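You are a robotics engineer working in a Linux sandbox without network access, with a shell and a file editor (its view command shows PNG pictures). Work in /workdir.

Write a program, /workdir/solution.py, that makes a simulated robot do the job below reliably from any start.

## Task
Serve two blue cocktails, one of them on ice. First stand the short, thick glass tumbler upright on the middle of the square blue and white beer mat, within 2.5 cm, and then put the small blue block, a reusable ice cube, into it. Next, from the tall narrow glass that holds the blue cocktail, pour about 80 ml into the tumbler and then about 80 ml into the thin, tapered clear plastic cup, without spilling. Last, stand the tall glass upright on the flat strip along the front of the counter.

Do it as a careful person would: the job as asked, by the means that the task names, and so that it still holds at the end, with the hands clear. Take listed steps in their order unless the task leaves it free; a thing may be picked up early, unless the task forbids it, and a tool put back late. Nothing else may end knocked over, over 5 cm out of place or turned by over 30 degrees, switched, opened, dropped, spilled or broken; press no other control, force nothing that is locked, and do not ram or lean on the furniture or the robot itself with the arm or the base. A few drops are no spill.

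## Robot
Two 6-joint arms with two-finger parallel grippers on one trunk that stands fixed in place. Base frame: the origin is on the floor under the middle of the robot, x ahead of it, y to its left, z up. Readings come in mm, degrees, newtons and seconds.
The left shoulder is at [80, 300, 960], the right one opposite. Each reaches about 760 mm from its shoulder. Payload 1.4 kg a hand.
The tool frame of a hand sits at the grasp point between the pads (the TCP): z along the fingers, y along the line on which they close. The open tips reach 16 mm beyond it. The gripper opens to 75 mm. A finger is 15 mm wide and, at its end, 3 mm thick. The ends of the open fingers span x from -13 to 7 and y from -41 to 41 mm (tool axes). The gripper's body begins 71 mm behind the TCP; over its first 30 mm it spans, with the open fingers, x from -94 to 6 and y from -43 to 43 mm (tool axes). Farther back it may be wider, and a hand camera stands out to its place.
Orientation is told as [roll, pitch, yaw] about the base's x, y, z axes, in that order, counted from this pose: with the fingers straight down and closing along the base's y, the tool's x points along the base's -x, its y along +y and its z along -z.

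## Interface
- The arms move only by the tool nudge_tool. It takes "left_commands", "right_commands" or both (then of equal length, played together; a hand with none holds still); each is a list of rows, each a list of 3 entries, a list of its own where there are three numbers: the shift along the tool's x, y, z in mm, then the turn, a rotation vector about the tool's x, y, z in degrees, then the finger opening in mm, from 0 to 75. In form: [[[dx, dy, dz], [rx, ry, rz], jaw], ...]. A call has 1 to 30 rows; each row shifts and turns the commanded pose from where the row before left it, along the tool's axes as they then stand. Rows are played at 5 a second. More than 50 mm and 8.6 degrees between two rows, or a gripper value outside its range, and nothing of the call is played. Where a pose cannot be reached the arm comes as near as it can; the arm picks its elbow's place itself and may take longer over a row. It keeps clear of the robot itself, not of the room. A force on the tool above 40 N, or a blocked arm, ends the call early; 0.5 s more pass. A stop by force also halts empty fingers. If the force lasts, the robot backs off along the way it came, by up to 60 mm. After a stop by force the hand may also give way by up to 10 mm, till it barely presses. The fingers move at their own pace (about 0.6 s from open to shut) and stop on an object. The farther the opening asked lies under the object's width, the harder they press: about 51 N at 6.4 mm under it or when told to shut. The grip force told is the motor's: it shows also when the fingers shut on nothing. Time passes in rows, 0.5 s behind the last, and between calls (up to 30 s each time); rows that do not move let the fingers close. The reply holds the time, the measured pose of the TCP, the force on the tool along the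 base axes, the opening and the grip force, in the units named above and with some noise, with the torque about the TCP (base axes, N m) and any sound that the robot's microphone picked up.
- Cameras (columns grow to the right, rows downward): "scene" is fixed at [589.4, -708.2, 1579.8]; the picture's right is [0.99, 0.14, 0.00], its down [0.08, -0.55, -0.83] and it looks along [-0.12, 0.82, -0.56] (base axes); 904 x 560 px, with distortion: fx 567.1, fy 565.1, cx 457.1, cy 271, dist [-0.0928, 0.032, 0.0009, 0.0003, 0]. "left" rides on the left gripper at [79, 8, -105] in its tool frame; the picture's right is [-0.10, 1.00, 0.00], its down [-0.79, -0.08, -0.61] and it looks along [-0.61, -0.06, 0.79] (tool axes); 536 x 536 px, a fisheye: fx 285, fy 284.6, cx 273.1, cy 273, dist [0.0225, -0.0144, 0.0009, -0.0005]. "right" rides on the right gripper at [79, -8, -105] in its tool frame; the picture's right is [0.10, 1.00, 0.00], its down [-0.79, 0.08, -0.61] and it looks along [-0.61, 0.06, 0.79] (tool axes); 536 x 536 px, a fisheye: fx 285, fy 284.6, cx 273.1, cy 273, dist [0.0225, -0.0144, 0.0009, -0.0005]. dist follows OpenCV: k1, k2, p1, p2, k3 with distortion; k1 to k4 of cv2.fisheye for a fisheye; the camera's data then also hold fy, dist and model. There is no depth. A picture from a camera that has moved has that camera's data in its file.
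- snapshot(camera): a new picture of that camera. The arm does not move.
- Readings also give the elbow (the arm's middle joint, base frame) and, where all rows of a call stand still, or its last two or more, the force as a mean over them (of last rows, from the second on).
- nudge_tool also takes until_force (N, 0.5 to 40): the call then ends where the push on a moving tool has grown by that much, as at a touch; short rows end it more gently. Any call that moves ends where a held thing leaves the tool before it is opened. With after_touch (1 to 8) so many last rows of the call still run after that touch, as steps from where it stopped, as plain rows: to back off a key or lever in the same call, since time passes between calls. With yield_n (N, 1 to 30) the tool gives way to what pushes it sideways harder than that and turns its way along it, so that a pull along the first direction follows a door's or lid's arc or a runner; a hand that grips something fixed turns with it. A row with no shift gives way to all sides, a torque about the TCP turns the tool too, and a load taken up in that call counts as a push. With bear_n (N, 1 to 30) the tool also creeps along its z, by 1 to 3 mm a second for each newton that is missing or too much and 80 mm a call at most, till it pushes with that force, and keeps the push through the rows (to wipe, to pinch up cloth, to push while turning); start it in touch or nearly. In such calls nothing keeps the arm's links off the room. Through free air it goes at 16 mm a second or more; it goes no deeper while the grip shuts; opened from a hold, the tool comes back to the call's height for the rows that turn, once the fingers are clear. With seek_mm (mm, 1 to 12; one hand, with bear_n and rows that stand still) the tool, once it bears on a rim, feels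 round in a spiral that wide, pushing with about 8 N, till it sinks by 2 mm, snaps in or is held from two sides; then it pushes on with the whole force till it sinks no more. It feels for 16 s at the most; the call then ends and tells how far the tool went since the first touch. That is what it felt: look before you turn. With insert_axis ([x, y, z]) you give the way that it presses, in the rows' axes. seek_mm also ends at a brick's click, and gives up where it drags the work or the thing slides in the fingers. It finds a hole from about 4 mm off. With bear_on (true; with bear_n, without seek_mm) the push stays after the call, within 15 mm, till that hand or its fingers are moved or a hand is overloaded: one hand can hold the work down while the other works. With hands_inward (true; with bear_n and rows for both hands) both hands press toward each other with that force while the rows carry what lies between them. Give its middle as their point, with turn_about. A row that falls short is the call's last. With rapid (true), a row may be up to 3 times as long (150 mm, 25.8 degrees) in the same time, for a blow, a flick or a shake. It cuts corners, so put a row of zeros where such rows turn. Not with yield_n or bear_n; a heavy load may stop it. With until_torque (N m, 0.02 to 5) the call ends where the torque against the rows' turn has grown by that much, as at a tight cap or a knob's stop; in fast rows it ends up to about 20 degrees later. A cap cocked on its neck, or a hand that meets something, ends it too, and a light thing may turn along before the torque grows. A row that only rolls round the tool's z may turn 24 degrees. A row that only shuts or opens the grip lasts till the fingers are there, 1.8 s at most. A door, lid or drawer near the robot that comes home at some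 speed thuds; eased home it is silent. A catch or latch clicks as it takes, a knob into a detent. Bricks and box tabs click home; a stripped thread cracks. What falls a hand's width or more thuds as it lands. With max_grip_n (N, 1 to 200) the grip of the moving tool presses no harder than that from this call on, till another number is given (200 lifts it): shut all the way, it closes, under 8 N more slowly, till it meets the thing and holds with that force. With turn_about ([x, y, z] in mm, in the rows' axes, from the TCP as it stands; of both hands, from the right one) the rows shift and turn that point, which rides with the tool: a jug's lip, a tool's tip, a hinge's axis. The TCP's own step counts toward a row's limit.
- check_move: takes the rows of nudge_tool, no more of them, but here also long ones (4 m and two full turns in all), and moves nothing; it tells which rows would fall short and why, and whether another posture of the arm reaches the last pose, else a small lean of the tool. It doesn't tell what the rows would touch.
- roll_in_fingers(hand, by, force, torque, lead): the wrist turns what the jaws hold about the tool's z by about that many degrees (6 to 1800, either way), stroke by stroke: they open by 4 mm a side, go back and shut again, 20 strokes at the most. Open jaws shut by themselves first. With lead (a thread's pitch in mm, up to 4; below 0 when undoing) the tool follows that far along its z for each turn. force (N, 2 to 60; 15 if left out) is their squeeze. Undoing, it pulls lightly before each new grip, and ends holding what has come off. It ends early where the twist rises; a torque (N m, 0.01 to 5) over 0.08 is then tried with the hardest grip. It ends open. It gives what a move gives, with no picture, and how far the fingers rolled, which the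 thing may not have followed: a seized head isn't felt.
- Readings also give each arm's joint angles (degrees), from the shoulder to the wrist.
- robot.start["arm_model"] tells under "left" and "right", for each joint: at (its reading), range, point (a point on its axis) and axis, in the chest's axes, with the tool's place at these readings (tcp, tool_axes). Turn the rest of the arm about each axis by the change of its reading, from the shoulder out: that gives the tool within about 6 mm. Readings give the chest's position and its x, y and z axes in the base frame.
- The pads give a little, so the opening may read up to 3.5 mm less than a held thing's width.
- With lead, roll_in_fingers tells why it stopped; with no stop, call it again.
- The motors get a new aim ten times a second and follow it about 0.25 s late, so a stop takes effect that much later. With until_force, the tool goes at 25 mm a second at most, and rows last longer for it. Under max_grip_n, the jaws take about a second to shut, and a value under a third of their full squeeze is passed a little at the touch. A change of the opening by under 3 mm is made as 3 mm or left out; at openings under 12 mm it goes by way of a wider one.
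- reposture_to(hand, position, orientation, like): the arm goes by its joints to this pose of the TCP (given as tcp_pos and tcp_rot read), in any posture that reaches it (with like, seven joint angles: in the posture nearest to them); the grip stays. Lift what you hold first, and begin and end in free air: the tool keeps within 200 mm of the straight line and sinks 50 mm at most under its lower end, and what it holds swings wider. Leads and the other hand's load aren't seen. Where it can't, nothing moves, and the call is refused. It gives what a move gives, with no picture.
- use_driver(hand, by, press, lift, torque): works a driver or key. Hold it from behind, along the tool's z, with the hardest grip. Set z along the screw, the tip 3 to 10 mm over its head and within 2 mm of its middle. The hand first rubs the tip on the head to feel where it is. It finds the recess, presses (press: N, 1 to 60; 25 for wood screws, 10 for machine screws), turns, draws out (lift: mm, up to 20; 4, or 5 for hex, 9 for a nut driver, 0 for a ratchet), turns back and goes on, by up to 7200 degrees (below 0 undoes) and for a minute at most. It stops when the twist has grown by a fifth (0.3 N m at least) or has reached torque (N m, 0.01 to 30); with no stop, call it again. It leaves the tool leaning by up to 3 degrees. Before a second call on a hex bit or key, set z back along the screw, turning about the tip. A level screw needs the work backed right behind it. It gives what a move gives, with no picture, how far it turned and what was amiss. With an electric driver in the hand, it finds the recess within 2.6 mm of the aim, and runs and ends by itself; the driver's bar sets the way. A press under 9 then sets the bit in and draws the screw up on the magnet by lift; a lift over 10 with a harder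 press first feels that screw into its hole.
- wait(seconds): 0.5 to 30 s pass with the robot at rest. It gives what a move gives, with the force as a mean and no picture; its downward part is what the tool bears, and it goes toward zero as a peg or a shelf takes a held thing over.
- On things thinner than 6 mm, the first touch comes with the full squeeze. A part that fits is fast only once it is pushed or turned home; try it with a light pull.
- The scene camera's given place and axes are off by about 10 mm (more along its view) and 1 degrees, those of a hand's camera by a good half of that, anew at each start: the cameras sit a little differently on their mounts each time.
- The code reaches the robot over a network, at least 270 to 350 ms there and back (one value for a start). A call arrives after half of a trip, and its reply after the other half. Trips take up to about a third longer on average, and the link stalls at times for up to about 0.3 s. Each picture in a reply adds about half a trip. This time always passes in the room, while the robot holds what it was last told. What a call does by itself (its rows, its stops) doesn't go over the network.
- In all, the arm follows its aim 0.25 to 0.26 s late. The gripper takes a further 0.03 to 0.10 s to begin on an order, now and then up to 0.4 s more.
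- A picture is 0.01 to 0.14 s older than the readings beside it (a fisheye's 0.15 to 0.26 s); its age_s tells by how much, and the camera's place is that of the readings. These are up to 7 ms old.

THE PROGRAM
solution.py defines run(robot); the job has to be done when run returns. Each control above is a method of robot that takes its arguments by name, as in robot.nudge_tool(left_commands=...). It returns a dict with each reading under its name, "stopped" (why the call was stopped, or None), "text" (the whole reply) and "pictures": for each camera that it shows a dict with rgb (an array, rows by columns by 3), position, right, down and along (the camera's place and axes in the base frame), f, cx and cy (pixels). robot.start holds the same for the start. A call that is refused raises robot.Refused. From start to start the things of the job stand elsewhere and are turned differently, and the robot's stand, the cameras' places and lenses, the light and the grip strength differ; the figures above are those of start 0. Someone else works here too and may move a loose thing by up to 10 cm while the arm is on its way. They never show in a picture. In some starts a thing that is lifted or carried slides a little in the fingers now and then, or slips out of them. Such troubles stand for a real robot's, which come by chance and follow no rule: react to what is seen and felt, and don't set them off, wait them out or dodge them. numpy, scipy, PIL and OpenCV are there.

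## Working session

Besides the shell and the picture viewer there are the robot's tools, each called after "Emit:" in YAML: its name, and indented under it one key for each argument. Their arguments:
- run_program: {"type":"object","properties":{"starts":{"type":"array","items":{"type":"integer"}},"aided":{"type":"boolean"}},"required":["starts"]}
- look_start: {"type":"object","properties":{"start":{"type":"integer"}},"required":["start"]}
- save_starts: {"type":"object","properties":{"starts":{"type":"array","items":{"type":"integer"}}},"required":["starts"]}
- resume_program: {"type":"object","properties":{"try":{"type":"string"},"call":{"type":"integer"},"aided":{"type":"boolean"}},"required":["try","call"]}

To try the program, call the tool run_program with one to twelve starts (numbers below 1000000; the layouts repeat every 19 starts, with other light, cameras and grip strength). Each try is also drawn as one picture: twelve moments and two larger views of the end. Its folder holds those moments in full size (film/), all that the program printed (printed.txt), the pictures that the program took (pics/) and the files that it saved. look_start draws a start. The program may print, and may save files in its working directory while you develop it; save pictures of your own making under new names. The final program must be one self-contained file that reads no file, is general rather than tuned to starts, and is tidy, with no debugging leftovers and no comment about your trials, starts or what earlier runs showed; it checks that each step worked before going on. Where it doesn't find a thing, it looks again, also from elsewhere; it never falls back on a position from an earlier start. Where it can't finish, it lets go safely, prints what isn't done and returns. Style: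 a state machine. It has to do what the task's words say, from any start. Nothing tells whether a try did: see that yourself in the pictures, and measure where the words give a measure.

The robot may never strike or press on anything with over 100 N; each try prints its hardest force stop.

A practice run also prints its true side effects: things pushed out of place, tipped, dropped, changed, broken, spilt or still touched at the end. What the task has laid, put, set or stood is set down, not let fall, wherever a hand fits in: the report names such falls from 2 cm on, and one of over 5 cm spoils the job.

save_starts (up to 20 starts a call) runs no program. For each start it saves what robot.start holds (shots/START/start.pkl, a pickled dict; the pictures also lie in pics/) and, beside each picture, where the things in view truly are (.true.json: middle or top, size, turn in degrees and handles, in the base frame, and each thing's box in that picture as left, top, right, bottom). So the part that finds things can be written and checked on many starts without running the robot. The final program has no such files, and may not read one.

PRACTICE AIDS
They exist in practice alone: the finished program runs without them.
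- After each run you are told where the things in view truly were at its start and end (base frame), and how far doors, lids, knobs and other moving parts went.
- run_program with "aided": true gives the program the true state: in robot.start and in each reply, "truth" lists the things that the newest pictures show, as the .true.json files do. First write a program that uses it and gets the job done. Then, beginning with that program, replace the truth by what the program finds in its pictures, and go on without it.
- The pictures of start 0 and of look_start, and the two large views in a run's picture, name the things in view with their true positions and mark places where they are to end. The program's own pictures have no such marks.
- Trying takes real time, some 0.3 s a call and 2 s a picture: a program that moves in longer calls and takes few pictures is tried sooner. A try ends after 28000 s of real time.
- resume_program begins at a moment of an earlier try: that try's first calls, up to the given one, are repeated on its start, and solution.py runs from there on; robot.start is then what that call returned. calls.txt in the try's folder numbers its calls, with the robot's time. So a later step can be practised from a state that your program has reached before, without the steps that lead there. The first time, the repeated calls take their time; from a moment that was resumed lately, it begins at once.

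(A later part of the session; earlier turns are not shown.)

```bash
cd /workdir; cat dev/cam.py dev/mont.py dev/e3.py summ.py; ls runs/004_start0 runs/004_start0/pics | head -80; cat runs/004_start0/printed.txt | head -60
```

```text
import numpy as np, cv2, json, pickle, glob, os
from kin import *
class Cam:
    def __init__(s,d):
        s.rgb=d.get('rgb'); s.p=np.array(d['position'],float)
        M=np.array([d['right'],d['down'],d['along']],float).T
        u,_,vt=np.linalg.svd(M); s.R=u@vt
        s.fx,s.fy,s.cx,s.cy=d['f'],d.get('fy',d['f']),d['cx'],d['cy']
        s.k=np.array(d['dist'],float); s.fish=d.get('model')=='fisheye'
    def pc(s,Q):
        Q=np.asarray(Q,float)
        x,y,z=Q[...,0],Q[...,1],Q[...,2]
        if s.fish:
            r=np.hypot(x,y)+1e-9; t=np.arctan2(r,z); t2=t*t; k=s.k
            g=t*(1+t2*(k[0]+t2*(k[1]+t2*(k[2]+t2*k[3]))))/r
            a,b=x*g,y*g
        else:
            z=np.maximum(z,1e-3); x=x/z;y=y/z; r2=x*x+y*y; k=s.k
            g=1+r2*(k[0]+r2*(k[1]+r2*k[4]))
            a=x*g+2*k[2]*x*y+k[3]*(r2+2*x*x); b=y*g+k[2]*(r2+2*y*y)+2*k[3]*x*y
        return np.stack([s.fx*a+s.cx,s.fy*b+s.cy],-1)
    def proj(s,P): return s.pc((np.asarray(P,float)-s.p)@s.R)
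    def rayc(s,uv):
        uv=np.asarray(uv,float); a=(uv[...,0]-s.cx)/s.fx; b=(uv[...,1]-s.cy)/s.fy; k=s.k
        if s.fish:
            td=np.hypot(a,b)+1e-12; t=td.copy()
            for _ in range(8):
                t2=t*t; t=td/(1+t2*(k[0]+t2*(k[1]+t2*(k[2]+t2*k[3]))))
            return np.stack([a/td*np.sin(t),b/td*np.sin(t),np.cos(t)],-1)
        x,y=a.copy(),b.copy()
        for _ in range(10):
            r2=x*x+y*y; g=1+r2*(k[0]+r2*(k[1]+r2*k[4]))
            x,y=(a-2*k[2]*x*y-k[3]*(r2+2*x*x))/g,(b-k[2]*(r2+2*y*y)-2*k[3]*x*y)/g
        v=np.stack([x,y,np.ones_like(x)],-1); return v/np.linalg.norm(v,axis=-1,keepdims=True)
    def ray(s,uv): return s.rayc(uv)@s.R.T
    def hit(s,uv,z):
        d=s.ray(uv); return s.p+d*((z-s.p[2])/d[...,2])[...,None]
def load(png):
    d=json.load(open(png[:-4]+'.json')); d['rgb']=cv2.imread(png)[:,:,::-1].copy(); return d
def runpics(run):
    log=pickle.load(open(run+'/log.pkl','rb'))
    fs=[f for f in sorted(glob.glob(run+'/pics/*.png'),key=lambda f:int(os.path.basename(f).split('_')[0])) if not os.path.basename(f).startswith('000_')]
    out=[]; last=log[0]; k=0
    for r in log[1:]:
        if 'left_tcp_pos' in r: last=r
        for c in r['pictures']:
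            out.append(dict(file=fs[k],cam=c,r=r,last=last,tag=r.get('tag'),truth={t['name']:t for t in r.get('truth',[])})); k+=1
    return log,out
def circ(c,r,n=60):
    a=np.linspace(0,2*np.pi,n); return np.c_[c[0]+r*np.cos(a),c[1]+r*np.sin(a),np.full(n,c[2])]
def seg(a,b,n=12): return np.linspace(a,b,n)
def curves(T):
    out=[]
    for n,t in T.items():
        if 'size' not in t or 'centre' not in t: continue
        c=np.array(t['centre']); sz=t['size']
        if n in('tumbler','tall glass','plastic cup'):
            out.append(circ([c[0],c[1],t['foot_top_z'][1]],sz[0]/2)); out.append(circ([c[0],c[1],t['foot_top_z'][0]],{'tumbler':35,'tall glass':30,'plastic cup':28}[n]))
        else:
            Rz=rv([0,0,np.radians(t['yaw'])]); h=np.array(sz)/2; c[2]=np.mean(t['foot_top_z'])
            K=[(-1,-1),(1,-1),(1,1),(-1,1)]
            for i in range(4):
                a,b=K[i],K[(i+1)%4]
                for z in(-1,1): out.append(seg(c+Rz@(h*[*a,z]),c+Rz@(h*[*b,z])))
                out.append(seg(c+Rz@(h*[*a,-1]),c+Rz@(h*[*a,1])))
    return out
def draw(cam,cs,S=2,col=(255,0,0),im=None):
    if im is None: im=cv2.resize(cam.rgb,None,fx=S,fy=S,interpolation=cv2.INTER_CUBIC)
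    for c in cs:
        Q=(c-cam.p)@cam.R
        if (Q[:,2]<0).any(): continue
        uv=(cam.proj(c)+0.5)*S-0.5
        cv2.polylines(im,[np.round(uv*16).astype(np.int32)],False,col,1,cv2.LINE_AA,4)
    return im
def save(ims,cols=2,out='/tmp/a.png',rot=True):
    ims=[i[::-1,::-1] if rot and i.shape[0]==i.shape[1] else i for i in ims]
    h=max(i.shape[0] for i in ims); w=max(i.shape[1] for i in ims); cols=min(cols,len(ims))
    W=np.zeros((h*((len(ims)+cols-1)//cols),w*cols,3),np.uint8)
    for k,i in enumerate(ims): W[(k//cols)*h:(k//cols)*h+i.shape[0],(k%cols)*w:(k%cols)*w+i.shape[1]]=i if i.ndim==3 else i[...,None]
    cv2.imwrite(out,W[:,:,::-1])
import sys
from PIL import Image, ImageDraw
import os
def mont(files,out='/tmp/a.png',cols=3,scale=1.0,rot=True):
    ims=[]
    for f in files:
        im=Image.open(f).convert('RGB')
        if rot and im.size[0]==im.size[1]: im=im.rotate(180)
        if scale!=1: im=im.resize((int(im.size[0]*scale),int(im.size[1]*scale)),Image.LANCZOS)
        ImageDraw.Draw(im).text((4,4),os.path.basename(f),fill=(255,255,0))
        ims.append(im)
    w=max(i.size[0] for i in ims); h=max(i.size[1] for i in ims)
    cols=min(cols,len(ims))
    W=Image.new('RGB',(w*cols,h*((len(ims)+cols-1)//cols)))
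    for i,im in enumerate(ims): W.paste(im,((i%cols)*w,(i//cols)*h))
    W.save(out)
if __name__=='__main__':
    mont(sys.argv[3:],cols=int(sys.argv[1]),scale=float(sys.argv[2]))
def run(robot):
    np.set_printoptions(suppress=True)
    st=robot.start; rec(st)
    T={t['name']:np.array(t.get('centre',[0,0,0])) for t in st['truth']}
    L=Hand(robot,'left'); R=Hand(robot,'right')
    R.go((R.p+[0,0,120],R.R),([330,-300,1100],ori(0,40)))
    L.go((L.p+[0,0,120],L.R),([330,300,1120],ori(0,40)),([560,60,1090],ori(-60,40)),([640,-20,1030],ori(-70,50)))
    g=T['tall glass']*[1,1,0]; az=11
    Rg=ori(az,60)
    R.go((g-fwd(az)*70+[0,0,985],Rg))
    R.go((g+fwd(az)*6+[0,0,985],Rg),step=10)
    snap(robot,'right','around')
    R.jaw=0; R.go((R.p,R.R),(R.p,R.R))
    m,Rm=R.meas()
    off=m-(g+[0,0,900]); Rg=R.R.copy()
    R.go((R.p+[0,0,25],R.R),step=8)
    r=snap(robot,'right','held'); print(truth(r,'tall glass'))
    cup=T['plastic cup']*[1,1,0]
    t=fwd(az+90); ax=np.cross([0,0,1],t)
    def pose(th):
        Q=rv(ax*np.radians(th)); c=np.cos(np.radians(th))
        s=np.interp(th,[0,20,45],[-65,-45,-12])
        z=max(900+25+150*c,970+14+29*np.tan(np.radians(90-max(th,40))))
        lip=cup+t*s+[0,0,z]
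        return lip+Q@(off-(t*32+[0,0,150])),Q@Rg
    p,Q=pose(0)
    R.go((p-fwd(az)*100,Q),(p,Q),step=12)
    snap(robot,'right','beside')
    R.go(*[pose(a) for a in range(5,51,5)],step=15,turn=5)
    r=snap(robot,'right','t50'); print(truth(r,'tall glass'))
    snap(robot,'left')
    cur=50
    for th in (56,60,64,68):
        R.go(*[pose(a) for a in np.arange(cur+1,th+.1,1)]); cur=th
        r=snap(robot,'left','flow'); print(truth(r,'tall glass'))
        rec(robot.wait(seconds=3))
    r=snap(robot,'right','t68'); print(truth(r,'tall glass'),truth(r,'plastic cup'))
    snap(robot,'left')
    R.go(*[pose(a) for a in range(64,-1,-4)],step=15,turn=5)
    r=snap(robot,'right','up'); print(truth(r,'tall glass'))
    snap(robot,'left'); snap(robot,'scene')
import json,pickle,sys
for s in map(int,sys.argv[1:]):
    t=json.load(open(f'shots/{s}/pics/000_scene.true.json'))['things']
    d=pickle.load(open(f'shots/{s}/start.pkl','rb'))
    c=d['pictures']['scene']
    print('==',s,'cam',c['position'],c['along'],c['f'],c['rgb'].shape, 'L',d['left_tcp_pos'],'R',d['right_tcp_pos'],'chest',d['chest position'])
    for x in t:
        if 'key' in x['name']: continue
        print('   ',x['name'],x.get('centre',x.get('top')),x.get('size'),x.get('yaw'),x.get('foot_top_z'),x.get('now'),x.get('axis'))
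runs/004_start0:
calls.txt
film
film.png
log.pkl
pics
printed.txt
solution.py

runs/004_start0/pics:
000_left.json
000_left.png
000_right.json
000_right.png
000_scene.json
000_scene.png
008_right.json
008_right.png
011_right.json
011_right.png
014_right.json
014_right.png
016_right.json
016_right.png
017_left.json
017_left.png
020_left.json
020_left.png
024_left.json
024_left.png
028_left.json
028_left.png
032_left.json
032_left.png
035_right.json
035_right.png
036_left.json
036_left.png
039_right.json
039_right.png
040_left.json
040_left.png
041_scene.json
041_scene.png
right t 3.1 cmd [ 330. -300. 1100.] [ -0. -40.   0.] err [-1.4  0.1  1.9] [0.1 0.5 0.1] F [-0.5, -0.4, 0.3] w 75.0
left t 10.3 cmd [ 640.  -20. 1030.] [  0. -50. -70.] err [-94.1 106.2  44.5] [ 6.9  3.8 16.7] F [0.4, -0.3, 0.2] w 75.0
right t 13.3 cmd [ 529.3 -208.4  985. ] [  0. -60.  11.] err [-1. -3.  2.] [ 0.3  0.2 -0.5] F [-1.4, -0.8, 2.6] w 75.0
right t 15.8 cmd [ 603.9 -193.9  985. ] [  0. -60.  11.] err [-1.2 -2.8  1.6] [ 0.4 -0.4 -0.4] F [-4.8, -1.2, -1.6] w 75.0
right t 17.9 cmd [ 603.9 -193.9  985. ] [  0. -60.  11.] err [-1.6 -1.   1.7] [ 0.2 -0.5 -0.1] F [-3.4, -0.7, 0.4] w 61.2
right t 19.6 cmd [ 603.9 -193.9 1010. ] [  0. -60.  11.] err [ -9.4  -2.1 -21. ] [-0.5  3.6 -0. ] F [-4.9, -1.6, -4.2] w 61.2
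{'name': 'tall glass', 'centre': [590.0, -199.0, 976.0], 'size': [64.0, 62.0, 150.0], 'yaw': -96.0, 'tilt': 3, 'foot_top_z': [899.0, 1053.0]}
right t 25.0 cmd [ 722.8 -300.1 1011.7] [  0. -60.  11.] err [ -8.5  -3.7 -22.4] [ 0.   4.5 -0.2] F [-18.3, -0.3, -5.8] w 61.2
right t 29.3 cmd [ 719.7 -284.2 1005.8] [-67.2 -33.8  64. ] err [ -2.9  -7.7 -17. ] [ 0.9  2.7 -0.9] F [6.5, -0.2, 1.4] w 61.2
{'name': 'tall glass', 'centre': [715.0, -303.0, 979.0], 'size': [64.0, 62.0, 150.0], 'yaw': -101.0, 'tilt': 49, 'foot_top_z': [900.0, 1057.0]}
right t 32.6 cmd [ 720.  -285.4 1000.6] [-71.4 -29.   66.1] err [ -4.4 -12.8 -10.3] [ 0.1  2.3 -1.8] F [-2.6, -2.5, -0.9] w 61.0
{'name': 'tall glass', 'centre': [714.0, -310.0, 982.0], 'size': [64.0, 62.0, 150.0], 'yaw': -105.0, 'tilt': 56, 'foot_top_z': [907.0, 1056.0]}
right t 38.8 cmd [ 720.  -285.8  997.4] [-73.9 -25.7  67.3] err [-4.  -6.4 -4.4] [ 0.9  1.9 -1.1] F [-4.7, -1.8, 2.0] w 61.0
{'name': 'tall glass', 'centre': [715.0, -304.0, 986.0], 'size': [64.0, 62.0, 150.0], 'yaw': -107.0, 'tilt': 59, 'foot_top_z': [913.0, 1058.0]}
right t 45.0 cmd [ 720.  -285.9  999.8] [-76.3 -22.3  68.3] err [-3.4 -2.2 -3.8] [ 1.2  1.8 -0.2] F [0.4, -0.4, 3.6] w 60.6
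{'name': 'tall glass', 'centre': [715.0, -300.0, 989.0], 'size': [64.0, 62.0, 150.0], 'yaw': -105.0, 'tilt': 64, 'foot_top_z': [922.0, 1056.0]}
right t 51.1 cmd [ 720.  -285.6 1002.3] [-78.6 -18.9  69.1] err [-3.4 -1.9 -3.3] [ 1.3  1.9 -0.3] F [-3.0, -2.2, 1.6] w 60.6
{'name': 'tall glass', 'centre': [716.0, -300.0, 993.0], 'size': [64.0, 62.0, 150.0], 'yaw': -109.0, 'tilt': 68, 'foot_top_z': [929.0, 1056.0]}
{'name': 'tall glass', 'centre': [716.0, -300.0, 992.0], 'size': [64.0, 62.0, 150.0], 'yaw': -108.0, 'tilt': 68, 'foot_top_z': [929.0, 1055.0]} {'name': 'plastic cup', 'centre': [703.0, -208.0, 939.0], 'size': [82.0, 80.0, 75.0], 'yaw': -82.0, 'tilt': 16, 'foot_top_z': [887.0, 991.0]}
right t 61.1 cmd [ 722.8 -300.1 1011.7] [  0. -60.  11.] err [ -8.   -2.8 -20.4] [-0.9  3.9 -0.5] F [-14.9, 2.2, -7.3] w 60.6
{'name': 'tall glass', 'centre': [710.0, -306.0, 977.0], 'size': [64.0, 62.0, 150.0], 'yaw': -91.0, 'tilt': 4, 'foot_top_z': [899.0, 1055.0]}
```

View /workdir/start0/pics/000_scene.png

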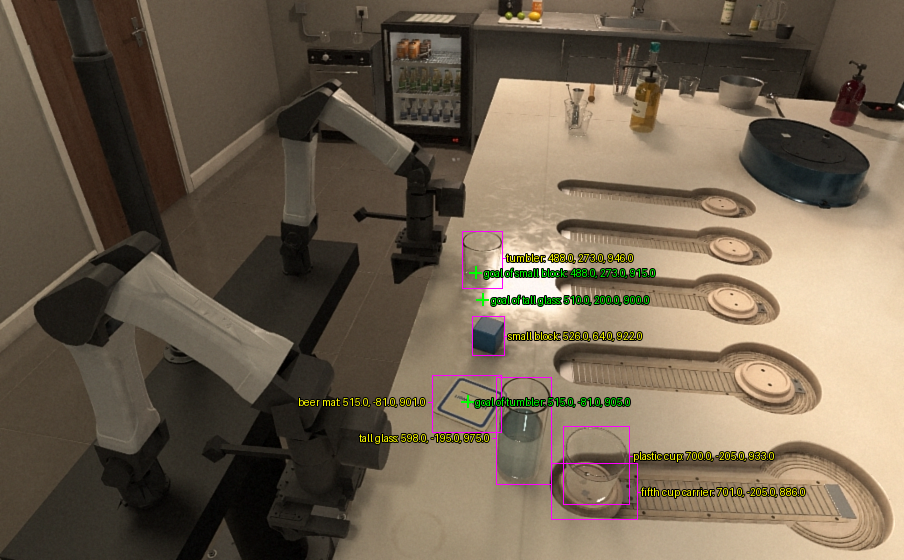

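```bash
cd /workdir; cat > /tmp/l.py <<'E'
import sys; sys.path.insert(0,'dev')
from util import *
for s in shots():
    d,T=shot(s)
    def f(n):
        t=T.get(n)
        return '   -----    ' if t is None else '%4d %4d %4d'%(t['centre'][0],t['centre'][1],t['yaw'])
    c=d['pictures']['scene']
    print('%2d'%s,'| tum',f('tumbler')[:9],'| mat',f('beer mat'),'| cube',f('small block'),'| gl',f('tall glass')[:9],'| cup',f('plastic cup')[:9],'| cam',np.round(c['position']),int(c['f']), np.round(d['left_tcp_pos']))
d,T=shot(0)
print(d['arm_model'])
print(T)
E
python3 /tmp/l.py
```

```text
 0 | tum  488  273 | mat  515  -81  162 | cube  526   64   73 | gl  598 -195 | cup  700 -205 | cam [ 589. -708. 1580.] 567 [306. 302. 885.]
 1 | tum  538  125 | mat  560  -88  -93 | cube  466 -113  -47 | gl  478 -308 | cup  700 -255 | cam [ 357. -563. 1792.] 590 [307. 300. 886.]
 2 | tum  594  -20 | mat  561 -169  -99 | cube  414   22   89 | gl  466 -213 | cup  700 -305 | cam [ 491.  730. 1561.] 706 [306. 298. 886.]
 3 | tum  580  -33 | mat  598 -153 -112 | cube  428 -219 -167 | gl  526 -380 | cup  700 -355 | cam [ 634. -699. 1748.] 577 [306. 300. 885.]
 4 | tum  585   71 | mat  480 -211    4 | cube  543 -113  -67 | gl  566 -443 | cup  700 -255 | cam [ 627. -753. 1747.] 540 [307. 300. 885.]
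 5 | tum  589   22 | mat  449 -241   87 | cube  454 -112  -47 | gl  621 -466 | cup  700 -305 | cam [ 832. -524. 1862.] 509 [307. 301. 885.]
 6 | tum  580  238 | mat  621  -45  125 | cube  460   74   81 | gl  505 -168 | cup  700 -205 | cam [ 655. -568. 1742.] 545 [307. 299. 884.]
 7 | tum  541  225 | mat  491  -47 -142 | cube  433  148   81 | gl  508 -268 | cup  700 -205 | cam [ 392. -540. 1780.] 560 [306. 302. 885.]
 8 | tum  507  293 | mat  625   74 -111 | cube  405  222  -81 | gl  517 -165 | cup  700 -305 | cam [ 358. -508. 1848.] 564 [289. 376. 886.]
 9 | tum  498  126 | mat  528  -72 -103 | cube  513   22   -4 | gl  589 -229 | cup  700 -255 | cam [ 854. -491. 1716.] 484 [306. 300. 885.]
10 | tum  600  243 | mat  543  113  174 | cube  436  240  -60 | gl  420  -33 | cup  700 -305 | cam [ 211. -639. 1666.] 482 [305. 298. 886.]
11 | tum  425  164 | mat  579  -35  162 | cube  425  -79   69 | gl  552 -323 | cup  650 -155 | cam [ 326. -738. 1689.] 621 [ 309.  298. 1033.]
12 | tum  458  192 | mat  497 -107  -93 | cube  454   39  146 | gl  491 -251 | cup  700 -255 | cam [ 400. -611. 1712.] 592 [306. 299. 885.]
13 | tum  594   37 | mat  457  -24  165 | cube  427  170   88 | gl  606 -268 | cup  700 -105 | cam [ 877. -519. 1657.] 621 [307. 302. 885.]
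14 | tum  604   99 | mat  509  -51  177 | cube  421  172   21 | gl  422 -181 | cup  700 -205 | cam [ 487. -562. 1766.] 653 [308. 303. 885.]
15 | tum  602  187 | mat  597   12 -176 | cube  476   92  -26 | gl  459   -1 | cup  700 -305 | cam [ -67.  641. 1974.] 706 [306. 300. 885.]
16 | tum  602  145 | mat  458 -142  -89 | cube  498   82   57 | gl  600 -247 | cup  700 -105 | cam [ 786. -412. 1788.] 558 [306. 303. 885.]
17 | tum  484   73 | mat  435 -233 -106 | cube  461 -112 -123 | gl  522 -380 | cup  700 -355 | cam [  84.  773. 1954.] 706 [306. 300. 885.]
18 | tum  485   86 | mat  596  -48  105 | cube  426  -49   56 | gl  570 -196 | cup  700 -305 | cam [ 777. -547. 1746.] 480 [306. 300. 885.]
19 | tum  488  273 | mat  515  -81  162 | cube  526   64   73 | gl  598 -195 | cup  700 -205 | cam [ 254.  709. 1566.] 706 [306. 301. 885.]
20 | tum  538  125 | mat  560  -88  -93 | cube  466 -113  -47 | gl  478 -308 | cup  700 -255 | cam [ 615. -645. 1725.] 572 [308. 300. 885.]
21 | tum  594  -20 | mat  561 -169  -99 | cube  414   22   89 | gl  466 -213 | cup  700 -305 | cam [ 446. -595. 1777.] 681 [306. 300. 886.]
22 | tum  580  -33 | mat  598 -153 -112 | cube  428 -219 -167 | gl  526 -380 | cup  700 -355 | cam [  38.  830. 1867.] 706 [306. 301. 885.]
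23 | tum  585   71 | mat  480 -211    4 | cube  543 -113  -67 | gl  566 -443 | cup  700 -255 | cam [ 745. -778. 1680.] 561 [307. 298. 885.]
24 | tum  589   22 | mat  449 -241   87 | cube  454 -112  -47 | gl  621 -466 | cup  700 -305 | cam [ 674. -677. 1818.] 499 [307. 298. 885.]
25 | tum  580  238 | mat  621  -45  125 | cube  460   74   81 | gl  505 -168 | cup  700 -205 | cam [ 867. -337. 1816.] 504 [306. 298. 884.]
26 | tum  541  225 | mat  491  -47 -142 | cube  433  148   81 | gl  508 -268 | cup  700 -205 | cam [ 248. -539. 1742.] 611 [306. 300. 885.]
27 | tum  507  293 | mat  625   74 -111 | cube  405  222  -81 | gl  517 -165 | cup  700 -305 | cam [ 962. -299. 1833.] 463 [290. 377. 888.]
28 | tum  498  126 | mat  528  -72 -103 | cube  513   22   -4 | gl  589 -229 | cup  700 -255 | cam [ 155. -376. 1805.] 706 [306. 300. 884.]
29 | tum  600  243 | mat  543  113  174 | cube  436  240  -60 | gl  420  -33 | cup  700 -305 | cam [ 755.  474. 1790.] 706 [305. 300. 886.]
30 | tum  425  164 | mat  579  -35  162 | cube  425  -79   69 | gl  552 -323 | cup  650 -155 | cam [ 317. -621. 1799.] 606 [ 309.  302. 1033.]
31 | tum  458  192 | mat  497 -107  -93 | cube  454   39  146 | gl  491 -251 | cup  700 -255 | cam [ 631. -510. 1786.] 477 [305. 299. 885.]
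32 | tum  594   37 | mat  457  -24  165 | cube  427  170   88 | gl  606 -268 | cup  700 -105 | cam [  80. -614. 2069.] 706 [307. 300. 885.]
33 | tum  604   99 | mat  509  -51  177 | cube  421  172   21 | gl  422 -181 | cup  700 -205 | cam [ 208. -453. 1783.] 508 [309. 302. 885.]
34 | tum  602  187 | mat  597   12 -176 | cube  476   92  -26 | gl  459   -1 | cup  700 -305 | cam [ 217.  555. 1708.] 586 [306. 300. 885.]
35 | tum  602  145 | mat  458 -142  -89 | cube  498   82   57 | gl  600 -247 | cup  700 -105 | cam [ 265. -470. 1789.] 648 [306. 297. 885.]
36 | tum  484   73 | mat  435 -233 -106 | cube  461 -112 -123 | gl  522 -380 | cup  700 -355 | cam [ 749. -644. 1726.] 462 [306. 297. 885.]
37 | tum  485   86 | mat  596  -48  105 | cube  426  -49   56 | gl  570 -196 | cup  700 -305 | cam [1015.  489. 1581.] 706 [307. 302. 885.]
38 | tum  488  273 | mat  515  -81  162 | cube  526   64   73 | gl  598 -195 | cup  700 -205 | cam [ 852. -485. 1718.] 486 [307. 298. 885.]
{'left': {'at': [-0.24, 7.91, 0.0, 118.36, 53.59, 90.2, -0.33], 'range': [[-148.0, 173.0], [-88.0, 118.0], [0.0, 0.0], [2.0, 175.0], [-88.0, 88.0], [2.0, 178.0], [-118.0, 118.0]], 'point': [[60.0, 300.0, -40.9], [80.0, 300.1, 0.0], [80.0, 300.1, 0.0], [116.3, 300.2, 261.5], [349.4, 301.2, 164.9], [389.0, 301.4, 91.0], [349.6, 301.3, 55.6]], 'axis': [[0.0, 0.0, -1.0], [-0.0041, 1.0, 0.0], [0.0, 0.0, 0.0], [-0.0041, 1.0, 0.0], [-0.0041, 1.0, 0.0], [1.0, 0.0041, 0.0026], [-0.0026, -0.0035, 1.0]], 'slides': [False, False, False, False, False, False, False], 'tcp': [306.0, 301.8, -75.5], 'tool_axes': [[-1.0, 0.0016, -0.0026], [0.0016, 1.0, 0.0035], [0.0026, 0.0035, -1.0]]}, 'right': {'at': [-0.28, 7.98, 0.0, 118.32, 53.54, 89.7, -0.24], 'range': [[-148.0, 173.0], [-88.0, 118.0], [0.0, 0.0], [2.0, 175.0], [-88.0, 88.0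], [2.0, 178.0], [-118.0, 118.0]], 'point': [[60.0, -300.0, -40.9], [80.0, -300.1, 0.0], [80.0, -300.1, 0.0], [116.7, -300.3, 261.4], [349.6, -301.4, 164.7], [389.3, -301.6, 90.8], [349.9, -301.2, 55.4]], 'axis': [[0.0, 0.0, 1.0], [0.0049, 1.0, 0.0], [0.0, 0.0, 0.0], [0.0049, 1.0, 0.0], [0.0049, 1.0, 0.0], [-1.0, 0.0049, -0.0027], [0.0027, 0.0052, -1.0]], 'slides': [False, False, False, False, False, False, False], 'tcp': [306.3, -300.5, -75.7], 'tool_axes': [[-1.0, 0.0007, -0.0027], [0.0007, 1.0, 0.0052], [0.0027, 0.0052, -1.0]]}}
{'tumbler': {'name': 'tumbler', 'centre': [488.0, 273.0, 946.0], 'size': [80.0, 78.0, 92.0], 'yaw': -110.0, 'tilt': 0, 'foot_top_z': [900.0, 992.0], 'box': [462, 231, 502, 288]}, 'beer mat': {'name': 'beer mat', 'centre': [515.0, -81.0, 901.0], 'size': [94.0, 94.0, 2.0], 'yaw': 162.0, 'tilt': 0, 'foot_top_z': [900.0, 902.0], 'box': [432, 375, 501, 432]}, 'small block': {'name': 'small block', 'centre': [526.0, 64.0, 922.0], 'size': [45.0, 45.0, 45.0], 'yaw': 73.0, 'tilt': 0, 'foot_top_z': [900.0, 945.0], 'box': [472, 316, 504, 355]}, 'tall glass': {'name': 'tall glass', 'centre': [598.0, -195.0, 975.0], 'size': [64.0, 62.0, 150.0], 'yaw': -97.0, 'tilt': 0, 'foot_top_z': [900.0, 1050.0], 'box': [496, 377, 551, 484]}, 'plastic cup': {'name': 'plastic cup', 'centre': [700.0, -205.0, 933.0], 'size': [82.0, 80.0, 75.0], 'yaw': -90.0, 'tilt': 0, 'foot_top_z': [895.0, 970.0], 'box': [563, 426, 629, 504]}, 'counter front strip': {'name': 'counter front strip', 'top': [510.0, 200.0, 900.0], 'size': [1900.0, 240.0], 'yaw': -90.0}, 'third lane key': {'name': 'third lane key', 'centre': [403.0, 286.0, 775.0], 'handles': [[398.0, 286.0, 775.0]], 'moves': 'slides', 'axis': [1.0, 0.0, 0.0], 'now': -0.0, 'shut_open': [0.0, 5.0]}, 'fifth lane key': {'name': 'fifth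 lane key', 'centre': [403.0, -205.0, 775.0], 'handles': [[398.0, -205.0, 775.0]], 'moves': 'slides', 'axis': [1.0, 0.0, 0.0], 'now': -0.0, 'shut_open': [0.0, 5.0]}, 'sixth lane key': {'name': 'sixth lane key', 'centre': [403.0, -448.0, 775.0], 'handles': [[398.0, -448.0, 775.0]], 'moves': 'slides', 'axis': [1.0, 0.0, 0.0], 'now': -0.0, 'shut_open': [0.0, 5.0]}, 'second lane key': {'name': 'second lane key', 'centre': [403.0, 521.0, 775.0], 'handles': [[398.0, 521.0, 775.0]], 'moves': 'slides', 'axis': [1.0, 0.0, 0.0], 'now': -0.0, 'shut_open': [0.0, 5.0]}, 'fourth lane key': {'name': 'fourth lane key', 'centre': [403.0, 43.0, 775.0], 'handles': [[398.0, 43.0, 775.0]], 'moves': 'slides', 'axis': [1.0, 0.0, 0.0], 'now': -0.0, 'shut_open': [0.0, 5.0]}, 'fifth cup carrier': {'name': 'fifth cup carrier', 'centre': [701.0, -205.0, 886.0], 'moves': 'slides', 'axis': [-1.0, -0.1, 0.0], 'now': 334.8, 'shut_open': [0.0, 335.0], 'box': [551, 463, 637, 519]}}
```

```bash
cd /workdir; P=runs/004_start0/pics; python3 dev/mont.py 3 1 $P/008_right.png $P/011_right.png $P/014_right.png $P/016_right.png $P/035_right.png $P/039_right.png
```

```text
(no output)
```

View /tmp/a.png

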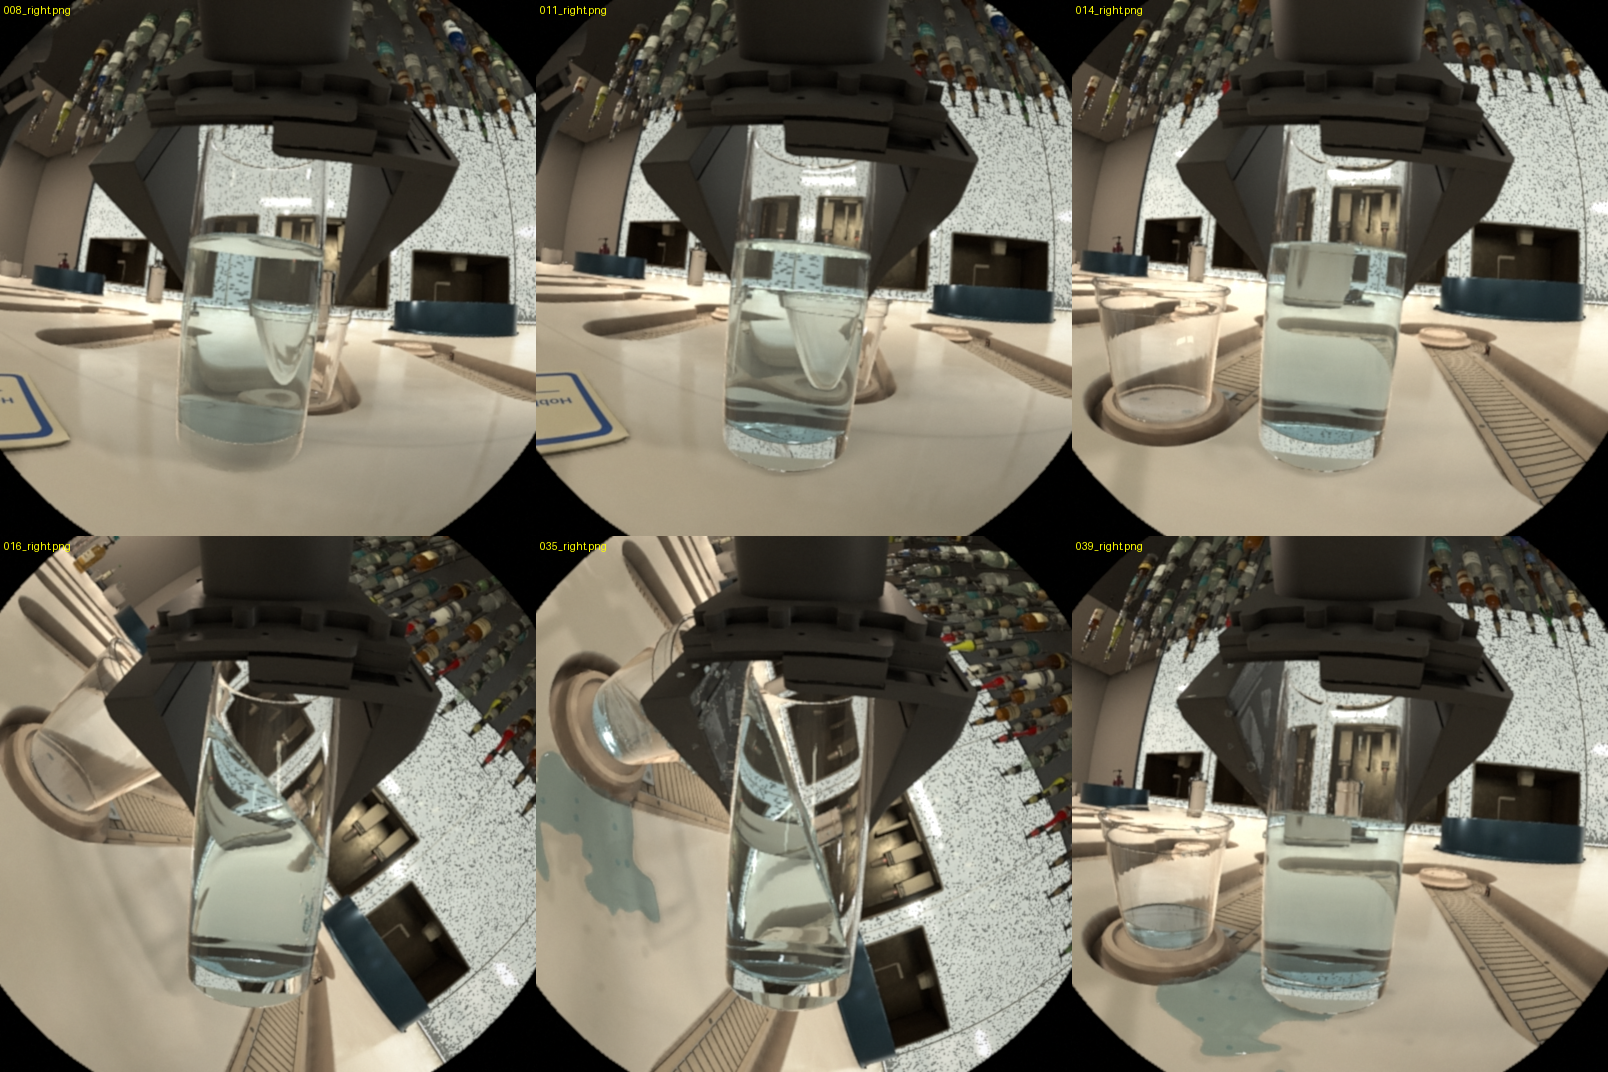

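```bash
cd /workdir; ls runs/002_start0/pics/*.png runs/003_start0/pics/*.png | tr '\n' ' '; python3 dev/mont.py 4 0.75 shots/{0,1,2,11}/pics/000_left.png shots/{0,1,2,11}/pics/000_right.png
```

```text
runs/002_start0/pics/000_left.png runs/002_start0/pics/000_right.png runs/002_start0/pics/000_scene.png runs/002_start0/pics/007_left.png runs/002_start0/pics/018_left.png runs/003_start0/pics/000_left.png runs/003_start0/pics/000_right.png runs/003_start0/pics/000_scene.png runs/003_start0/pics/006_left.png runs/003_start0/pics/009_left.png runs/003_start0/pics/011_left.png runs/003_start0/pics/013_left.png runs/003_start0/pics/016_left.png runs/003_start0/pics/019_left.png runs/003_start0/pics/023_right.png runs/003_start0/pics/025_right.png runs/003_start0/pics/028_right.png runs/003_start0/pics/030_right.png runs/003_start0/pics/033_right.png runs/003_start0/pics/034_scene.png 
```

View /tmp/a.png

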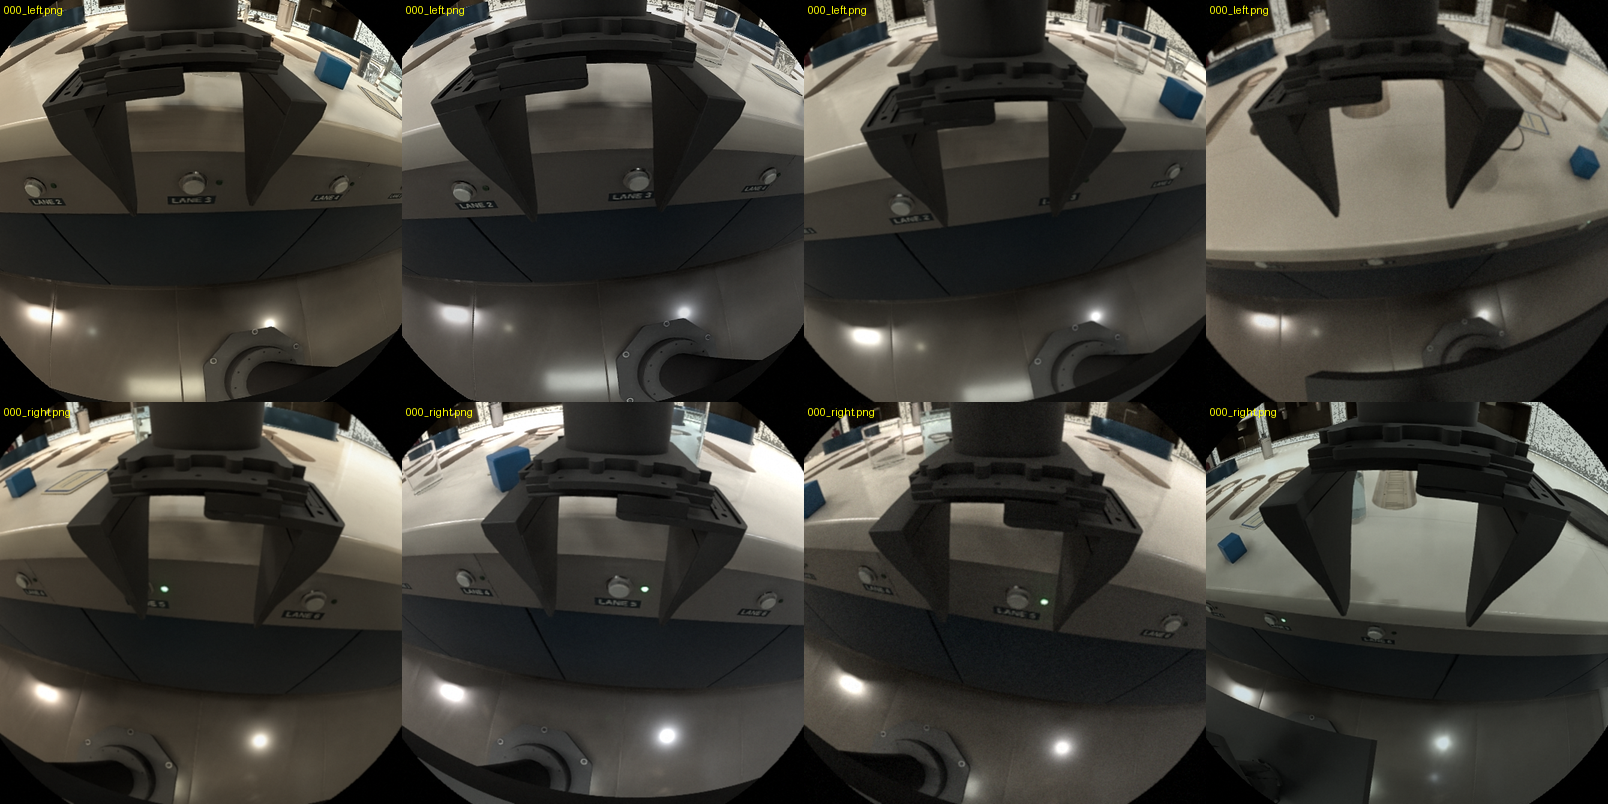

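Emit:
save_starts:
  starts: [49,68,87,106,125,144,163,182,201,220,239,258,277,296,315,334,353,372]

```text
shots/49: start.pkl, pics/000_scene.true.json, pics/000_right.true.json, pics/000_left.true.json
shots/68: start.pkl, pics/000_scene.true.json, pics/000_right.true.json, pics/000_left.true.json
shots/87: start.pkl, pics/000_scene.true.json, pics/000_right.true.json, pics/000_left.true.json
shots/106: start.pkl, pics/000_scene.true.json, pics/000_right.true.json, pics/000_left.true.json
shots/125: start.pkl, pics/000_scene.true.json, pics/000_right.true.json, pics/000_left.true.json
shots/144: start.pkl, pics/000_scene.true.json, pics/000_right.true.json, pics/000_left.true.json
shots/163: start.pkl, pics/000_scene.true.json, pics/000_right.true.json, pics/000_left.true.json
shots/182: start.pkl, pics/000_scene.true.json, pics/000_right.true.json, pics/000_left.true.json
shots/201: start.pkl, pics/000_scene.true.json, pics/000_right.true.json, pics/000_left.true.json
shots/220: start.pkl, pics/000_scene.true.json, pics/000_right.true.json, pics/000_left.true.json
shots/239: start.pkl, pics/000_scene.true.json, pics/000_right.true.json, pics/000_left.true.json
shots/258: start.pkl, pics/000_scene.true.json, pics/000_right.true.json, pics/000_left.true.json
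shots/277: start.pkl, pics/000_scene.true.json, pics/000_right.true.json, pics/000_left.true.json
shots/296: start.pkl, pics/000_scene.true.json, pics/000_right.true.json, pics/000_left.true.json
shots/315: start.pkl, pics/000_scene.true.json, pics/000_right.true.json, pics/000_left.true.json
shots/334: start.pkl, pics/000_scene.true.json, pics/000_right.true.json, pics/000_left.true.json
shots/353: start.pkl, pics/000_scene.true.json, pics/000_right.true.json, pics/000_left.true.json
shots/372: start.pkl, pics/000_scene.true.json, pics/000_right.true.json, pics/000_left.true.json
```

```bash
cd /workdir; cat > /tmp/l.py <<'E'
import sys; sys.path.insert(0,'dev')
from util import *
m=module()
S=[s for s in shots() if s%19==11]
ims=[]
for h in ('left','right'):
  for s in S:
    d,T=shot(s)
    v=m.View(d['pictures'][h]); p=np.array(d[h+'_tcp_pos']); R=rpy2R(d[h+'_tcp_rot'])
    print(h,s,(v.position-p)@R,(R.T@v.axes).T.ravel(),v.focal,v.middle,v.size,d[h+'_grip_width'])
    if s in S[:6]:
        im=big(v,2)
        pts=np.array([[x,y,16.] for x in(-13,0,7) for y in(-41,-37.5,37.5,41)])@R.T+p
        dots(im,v.project(pts))
        ims.append(im[380:880,130:950][::-1,::-1].copy())
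save(ims[:3]+ims[6:9],cols=2)
E
python3 /tmp/l.py
```

```text
left 11 [  78.15    8.76 -104.49] [-0.1   1.    0.   -0.79 -0.08 -0.61 -0.61 -0.06  0.79] [285.  284.6] [273.1 273. ] [536 536] 75.0
left 30 [  78.64    6.69 -104.37] [-0.1   1.   -0.   -0.79 -0.08 -0.61 -0.61 -0.06  0.79] [285.  284.6] [273.1 273. ] [536 536] 75.0
left 49 [  78.6     6.83 -104.46] [-0.1   1.   -0.   -0.79 -0.08 -0.61 -0.61 -0.06  0.79] [285.  284.6] [273.1 273. ] [536 536] 75.1
left 68 [  78.52    7.27 -104.52] [-0.1   1.    0.   -0.79 -0.08 -0.61 -0.61 -0.06  0.79] [285.  284.6] [273.1 273. ] [536 536] 75.0
left 87 [  79.91    8.82 -104.92] [-0.1   1.    0.   -0.79 -0.08 -0.61 -0.61 -0.06  0.79] [285.  284.6] [273.1 273. ] [536 536] 75.0
left 106 [  78.94    7.07 -104.5 ] [-0.1   1.    0.   -0.79 -0.07 -0.61 -0.61 -0.06  0.79] [285.  284.6] [273.1 273. ] [536 536] 74.9
left 125 [  78.25    8.79 -104.68] [-0.1   1.    0.   -0.79 -0.08 -0.61 -0.61 -0.06  0.79] [285.  284.6] [273.1 273. ] [536 536] 75.0
left 144 [  78.75    8.73 -104.57] [-0.1   1.   -0.   -0.79 -0.08 -0.61 -0.61 -0.06  0.79] [285.  284.6] [273.1 273. ] [536 536] 75.0
left 163 [  79.31    8.89 -104.77] [-0.1   1.    0.   -0.79 -0.08 -0.61 -0.61 -0.06  0.79] [285.  284.6] [273.1 273. ] [536 536] 74.9
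left 182 [  80.44    7.29 -104.5 ] [-0.1   1.    0.   -0.79 -0.08 -0.61 -0.61 -0.06  0.79] [285.  284.6] [273.1 273. ] [536 536] 75.0
left 201 [  80.3     7.4  -104.83] [-0.1   1.    0.   -0.79 -0.08 -0.61 -0.61 -0.06  0.79] [285.  284.6] [273.1 273. ] [536 536] 75.0
left 220 [  79.4     8.67 -104.86] [-0.1   1.   -0.   -0.79 -0.08 -0.61 -0.61 -0.06  0.79] [285.  284.6] [273.1 273. ] [536 536] 74.9
left 239 [  79.66    8.88 -104.6 ] [-0.09  1.   -0.   -0.79 -0.08 -0.61 -0.61 -0.06  0.79] [285.  284.6] [273.1 273. ] [536 536] 75.1
left 258 [  79.44    6.85 -104.6 ] [-0.1   1.   -0.   -0.79 -0.08 -0.61 -0.61 -0.06  0.79] [285.  284.6] [273.1 273. ] [536 536] 75.1
left 277 [  79.      6.43 -104.47] [-0.1   1.    0.   -0.79 -0.08 -0.61 -0.61 -0.06  0.79] [285.  284.6] [273.1 273. ] [536 536] 75.0
left 296 [  78.81    8.61 -104.49] [-0.1   1.   -0.   -0.79 -0.08 -0.61 -0.61 -0.06  0.79] [285.  284.6] [273.1 273. ] [536 536] 75.1
left 315 [  79.53    8.69 -104.58] [-0.1   1.   -0.   -0.79 -0.08 -0.61 -0.61 -0.06  0.79] [285.  284.6] [273.1 273. ] [536 536] 75.1
left 334 [  78.44    6.89 -104.3 ] [-0.1   1.    0.   -0.79 -0.08 -0.61 -0.61 -0.06  0.79] [285.  284.6] [273.1 273. ] [536 536] 75.1
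left 353 [  78.47    8.33 -104.62] [-0.1   1.   -0.   -0.79 -0.08 -0.61 -0.61 -0.06  0.79] [285.  284.6] [273.1 273. ] [536 536] 75.0
left 372 [  78.25    8.39 -104.5 ] [-0.1   1.    0.   -0.79 -0.08 -0.61 -0.61 -0.06  0.79] [285.  284.6] [273.1 273. ] [536 536] 75.0
right 11 [  79.08   -8.15 -104.68] [ 0.1   1.    0.   -0.79  0.08 -0.61 -0.61  0.06  0.79] [285.  284.6] [273.1 273. ] [536 536] 75.0
right 30 [  79.73   -7.42 -104.66] [ 0.1   1.   -0.   -0.79  0.08 -0.61 -0.61  0.06  0.79] [285.  284.6] [273.1 273. ] [536 536] 75.0
right 49 [  79.37   -7.43 -104.64] [ 0.1   1.    0.   -0.79  0.08 -0.61 -0.61  0.06  0.79] [285.  284.6] [273.1 273. ] [536 536] 75.1
right 68 [  79.5    -7.78 -104.65] [ 0.1   1.   -0.   -0.79  0.08 -0.61 -0.61  0.06  0.79] [285.  284.6] [273.1 273. ] [536 536] 75.0
right 87 [  79.17   -7.91 -104.62] [ 0.1   1.    0.   -0.79  0.08 -0.61 -0.61  0.06  0.79] [285.  284.6] [273.1 273. ] [536 536] 75.0
right 106 [  79.37   -7.53 -104.84] [ 0.1   1.    0.   -0.79  0.08 -0.61 -0.61  0.06  0.79] [285.  284.6] [273.1 273. ] [536 536] 74.9
right 125 [  79.16   -8.13 -104.63] [ 0.1   1.    0.   -0.79  0.08 -0.61 -0.61  0.06  0.79] [285.  284.6] [273.1 273. ] [536 536] 75.0
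right 144 [  79.13   -8.12 -104.45] [ 0.1   1.   -0.   -0.79  0.08 -0.61 -0.61  0.06  0.79] [285.  284.6] [273.1 273. ] [536 536] 75.0
right 163 [  78.86   -8.03 -104.63] [ 0.1   1.    0.   -0.79  0.08 -0.61 -0.61  0.06  0.79] [285.  284.6] [273.1 273. ] [536 536] 74.9
right 182 [  78.83   -7.22 -104.65] [ 0.1   1.    0.   -0.79  0.08 -0.61 -0.61  0.06  0.79] [285.  284.6] [273.1 273. ] [536 536] 75.0
right 201 [  78.97   -7.33 -104.64] [ 0.1   1.    0.   -0.79  0.08 -0.61 -0.61  0.06  0.79] [285.  284.6] [273.1 273. ] [536 536] 75.0
right 220 [  79.23   -7.82 -104.76] [ 0.1   1.   -0.   -0.79  0.08 -0.61 -0.61  0.06  0.79] [285.  284.6] [273.1 273. ] [536 536] 74.9
right 239 [  78.96   -7.93 -104.43] [ 0.1   0.99 -0.   -0.79  0.08 -0.61 -0.61  0.06  0.79] [285.  284.6] [273.1 273. ] [536 536] 75.1
right 258 [  79.88   -7.35 -104.69] [ 0.1   1.   -0.   -0.79  0.08 -0.61 -0.61  0.06  0.79] [285.  284.6] [273.1 273. ] [536 536] 75.1
right 277 [  79.78   -7.35 -104.89] [ 0.1   1.    0.   -0.79  0.08 -0.61 -0.61  0.06  0.79] [285.  284.6] [273.1 273. ] [536 536] 75.0
right 296 [  78.96   -8.03 -104.63] [ 0.1   1.   -0.   -0.79  0.08 -0.61 -0.61  0.06  0.79] [285.  284.6] [273.1 273. ] [536 536] 75.1
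right 315 [  78.73   -7.82 -104.85] [ 0.1   1.   -0.   -0.79  0.08 -0.61 -0.61  0.06  0.79] [285.  284.6] [273.1 273. ] [536 536] 75.1
right 334 [  79.66   -8.03 -104.63] [ 0.1   1.   -0.   -0.79  0.08 -0.61 -0.61  0.06  0.79] [285.  284.6] [273.1 273. ] [536 536] 75.1
right 353 [  79.1    -8.08 -104.75] [ 0.1   1.   -0.   -0.79  0.07 -0.61 -0.61  0.06  0.79] [285.  284.6] [273.1 273. ] [536 536] 75.0
right 372 [  79.33   -8.02 -104.66] [ 0.1   1.    0.   -0.79  0.08 -0.61 -0.61  0.06  0.79] [285.  284.6] [273.1 273. ] [536 536] 75.0
```

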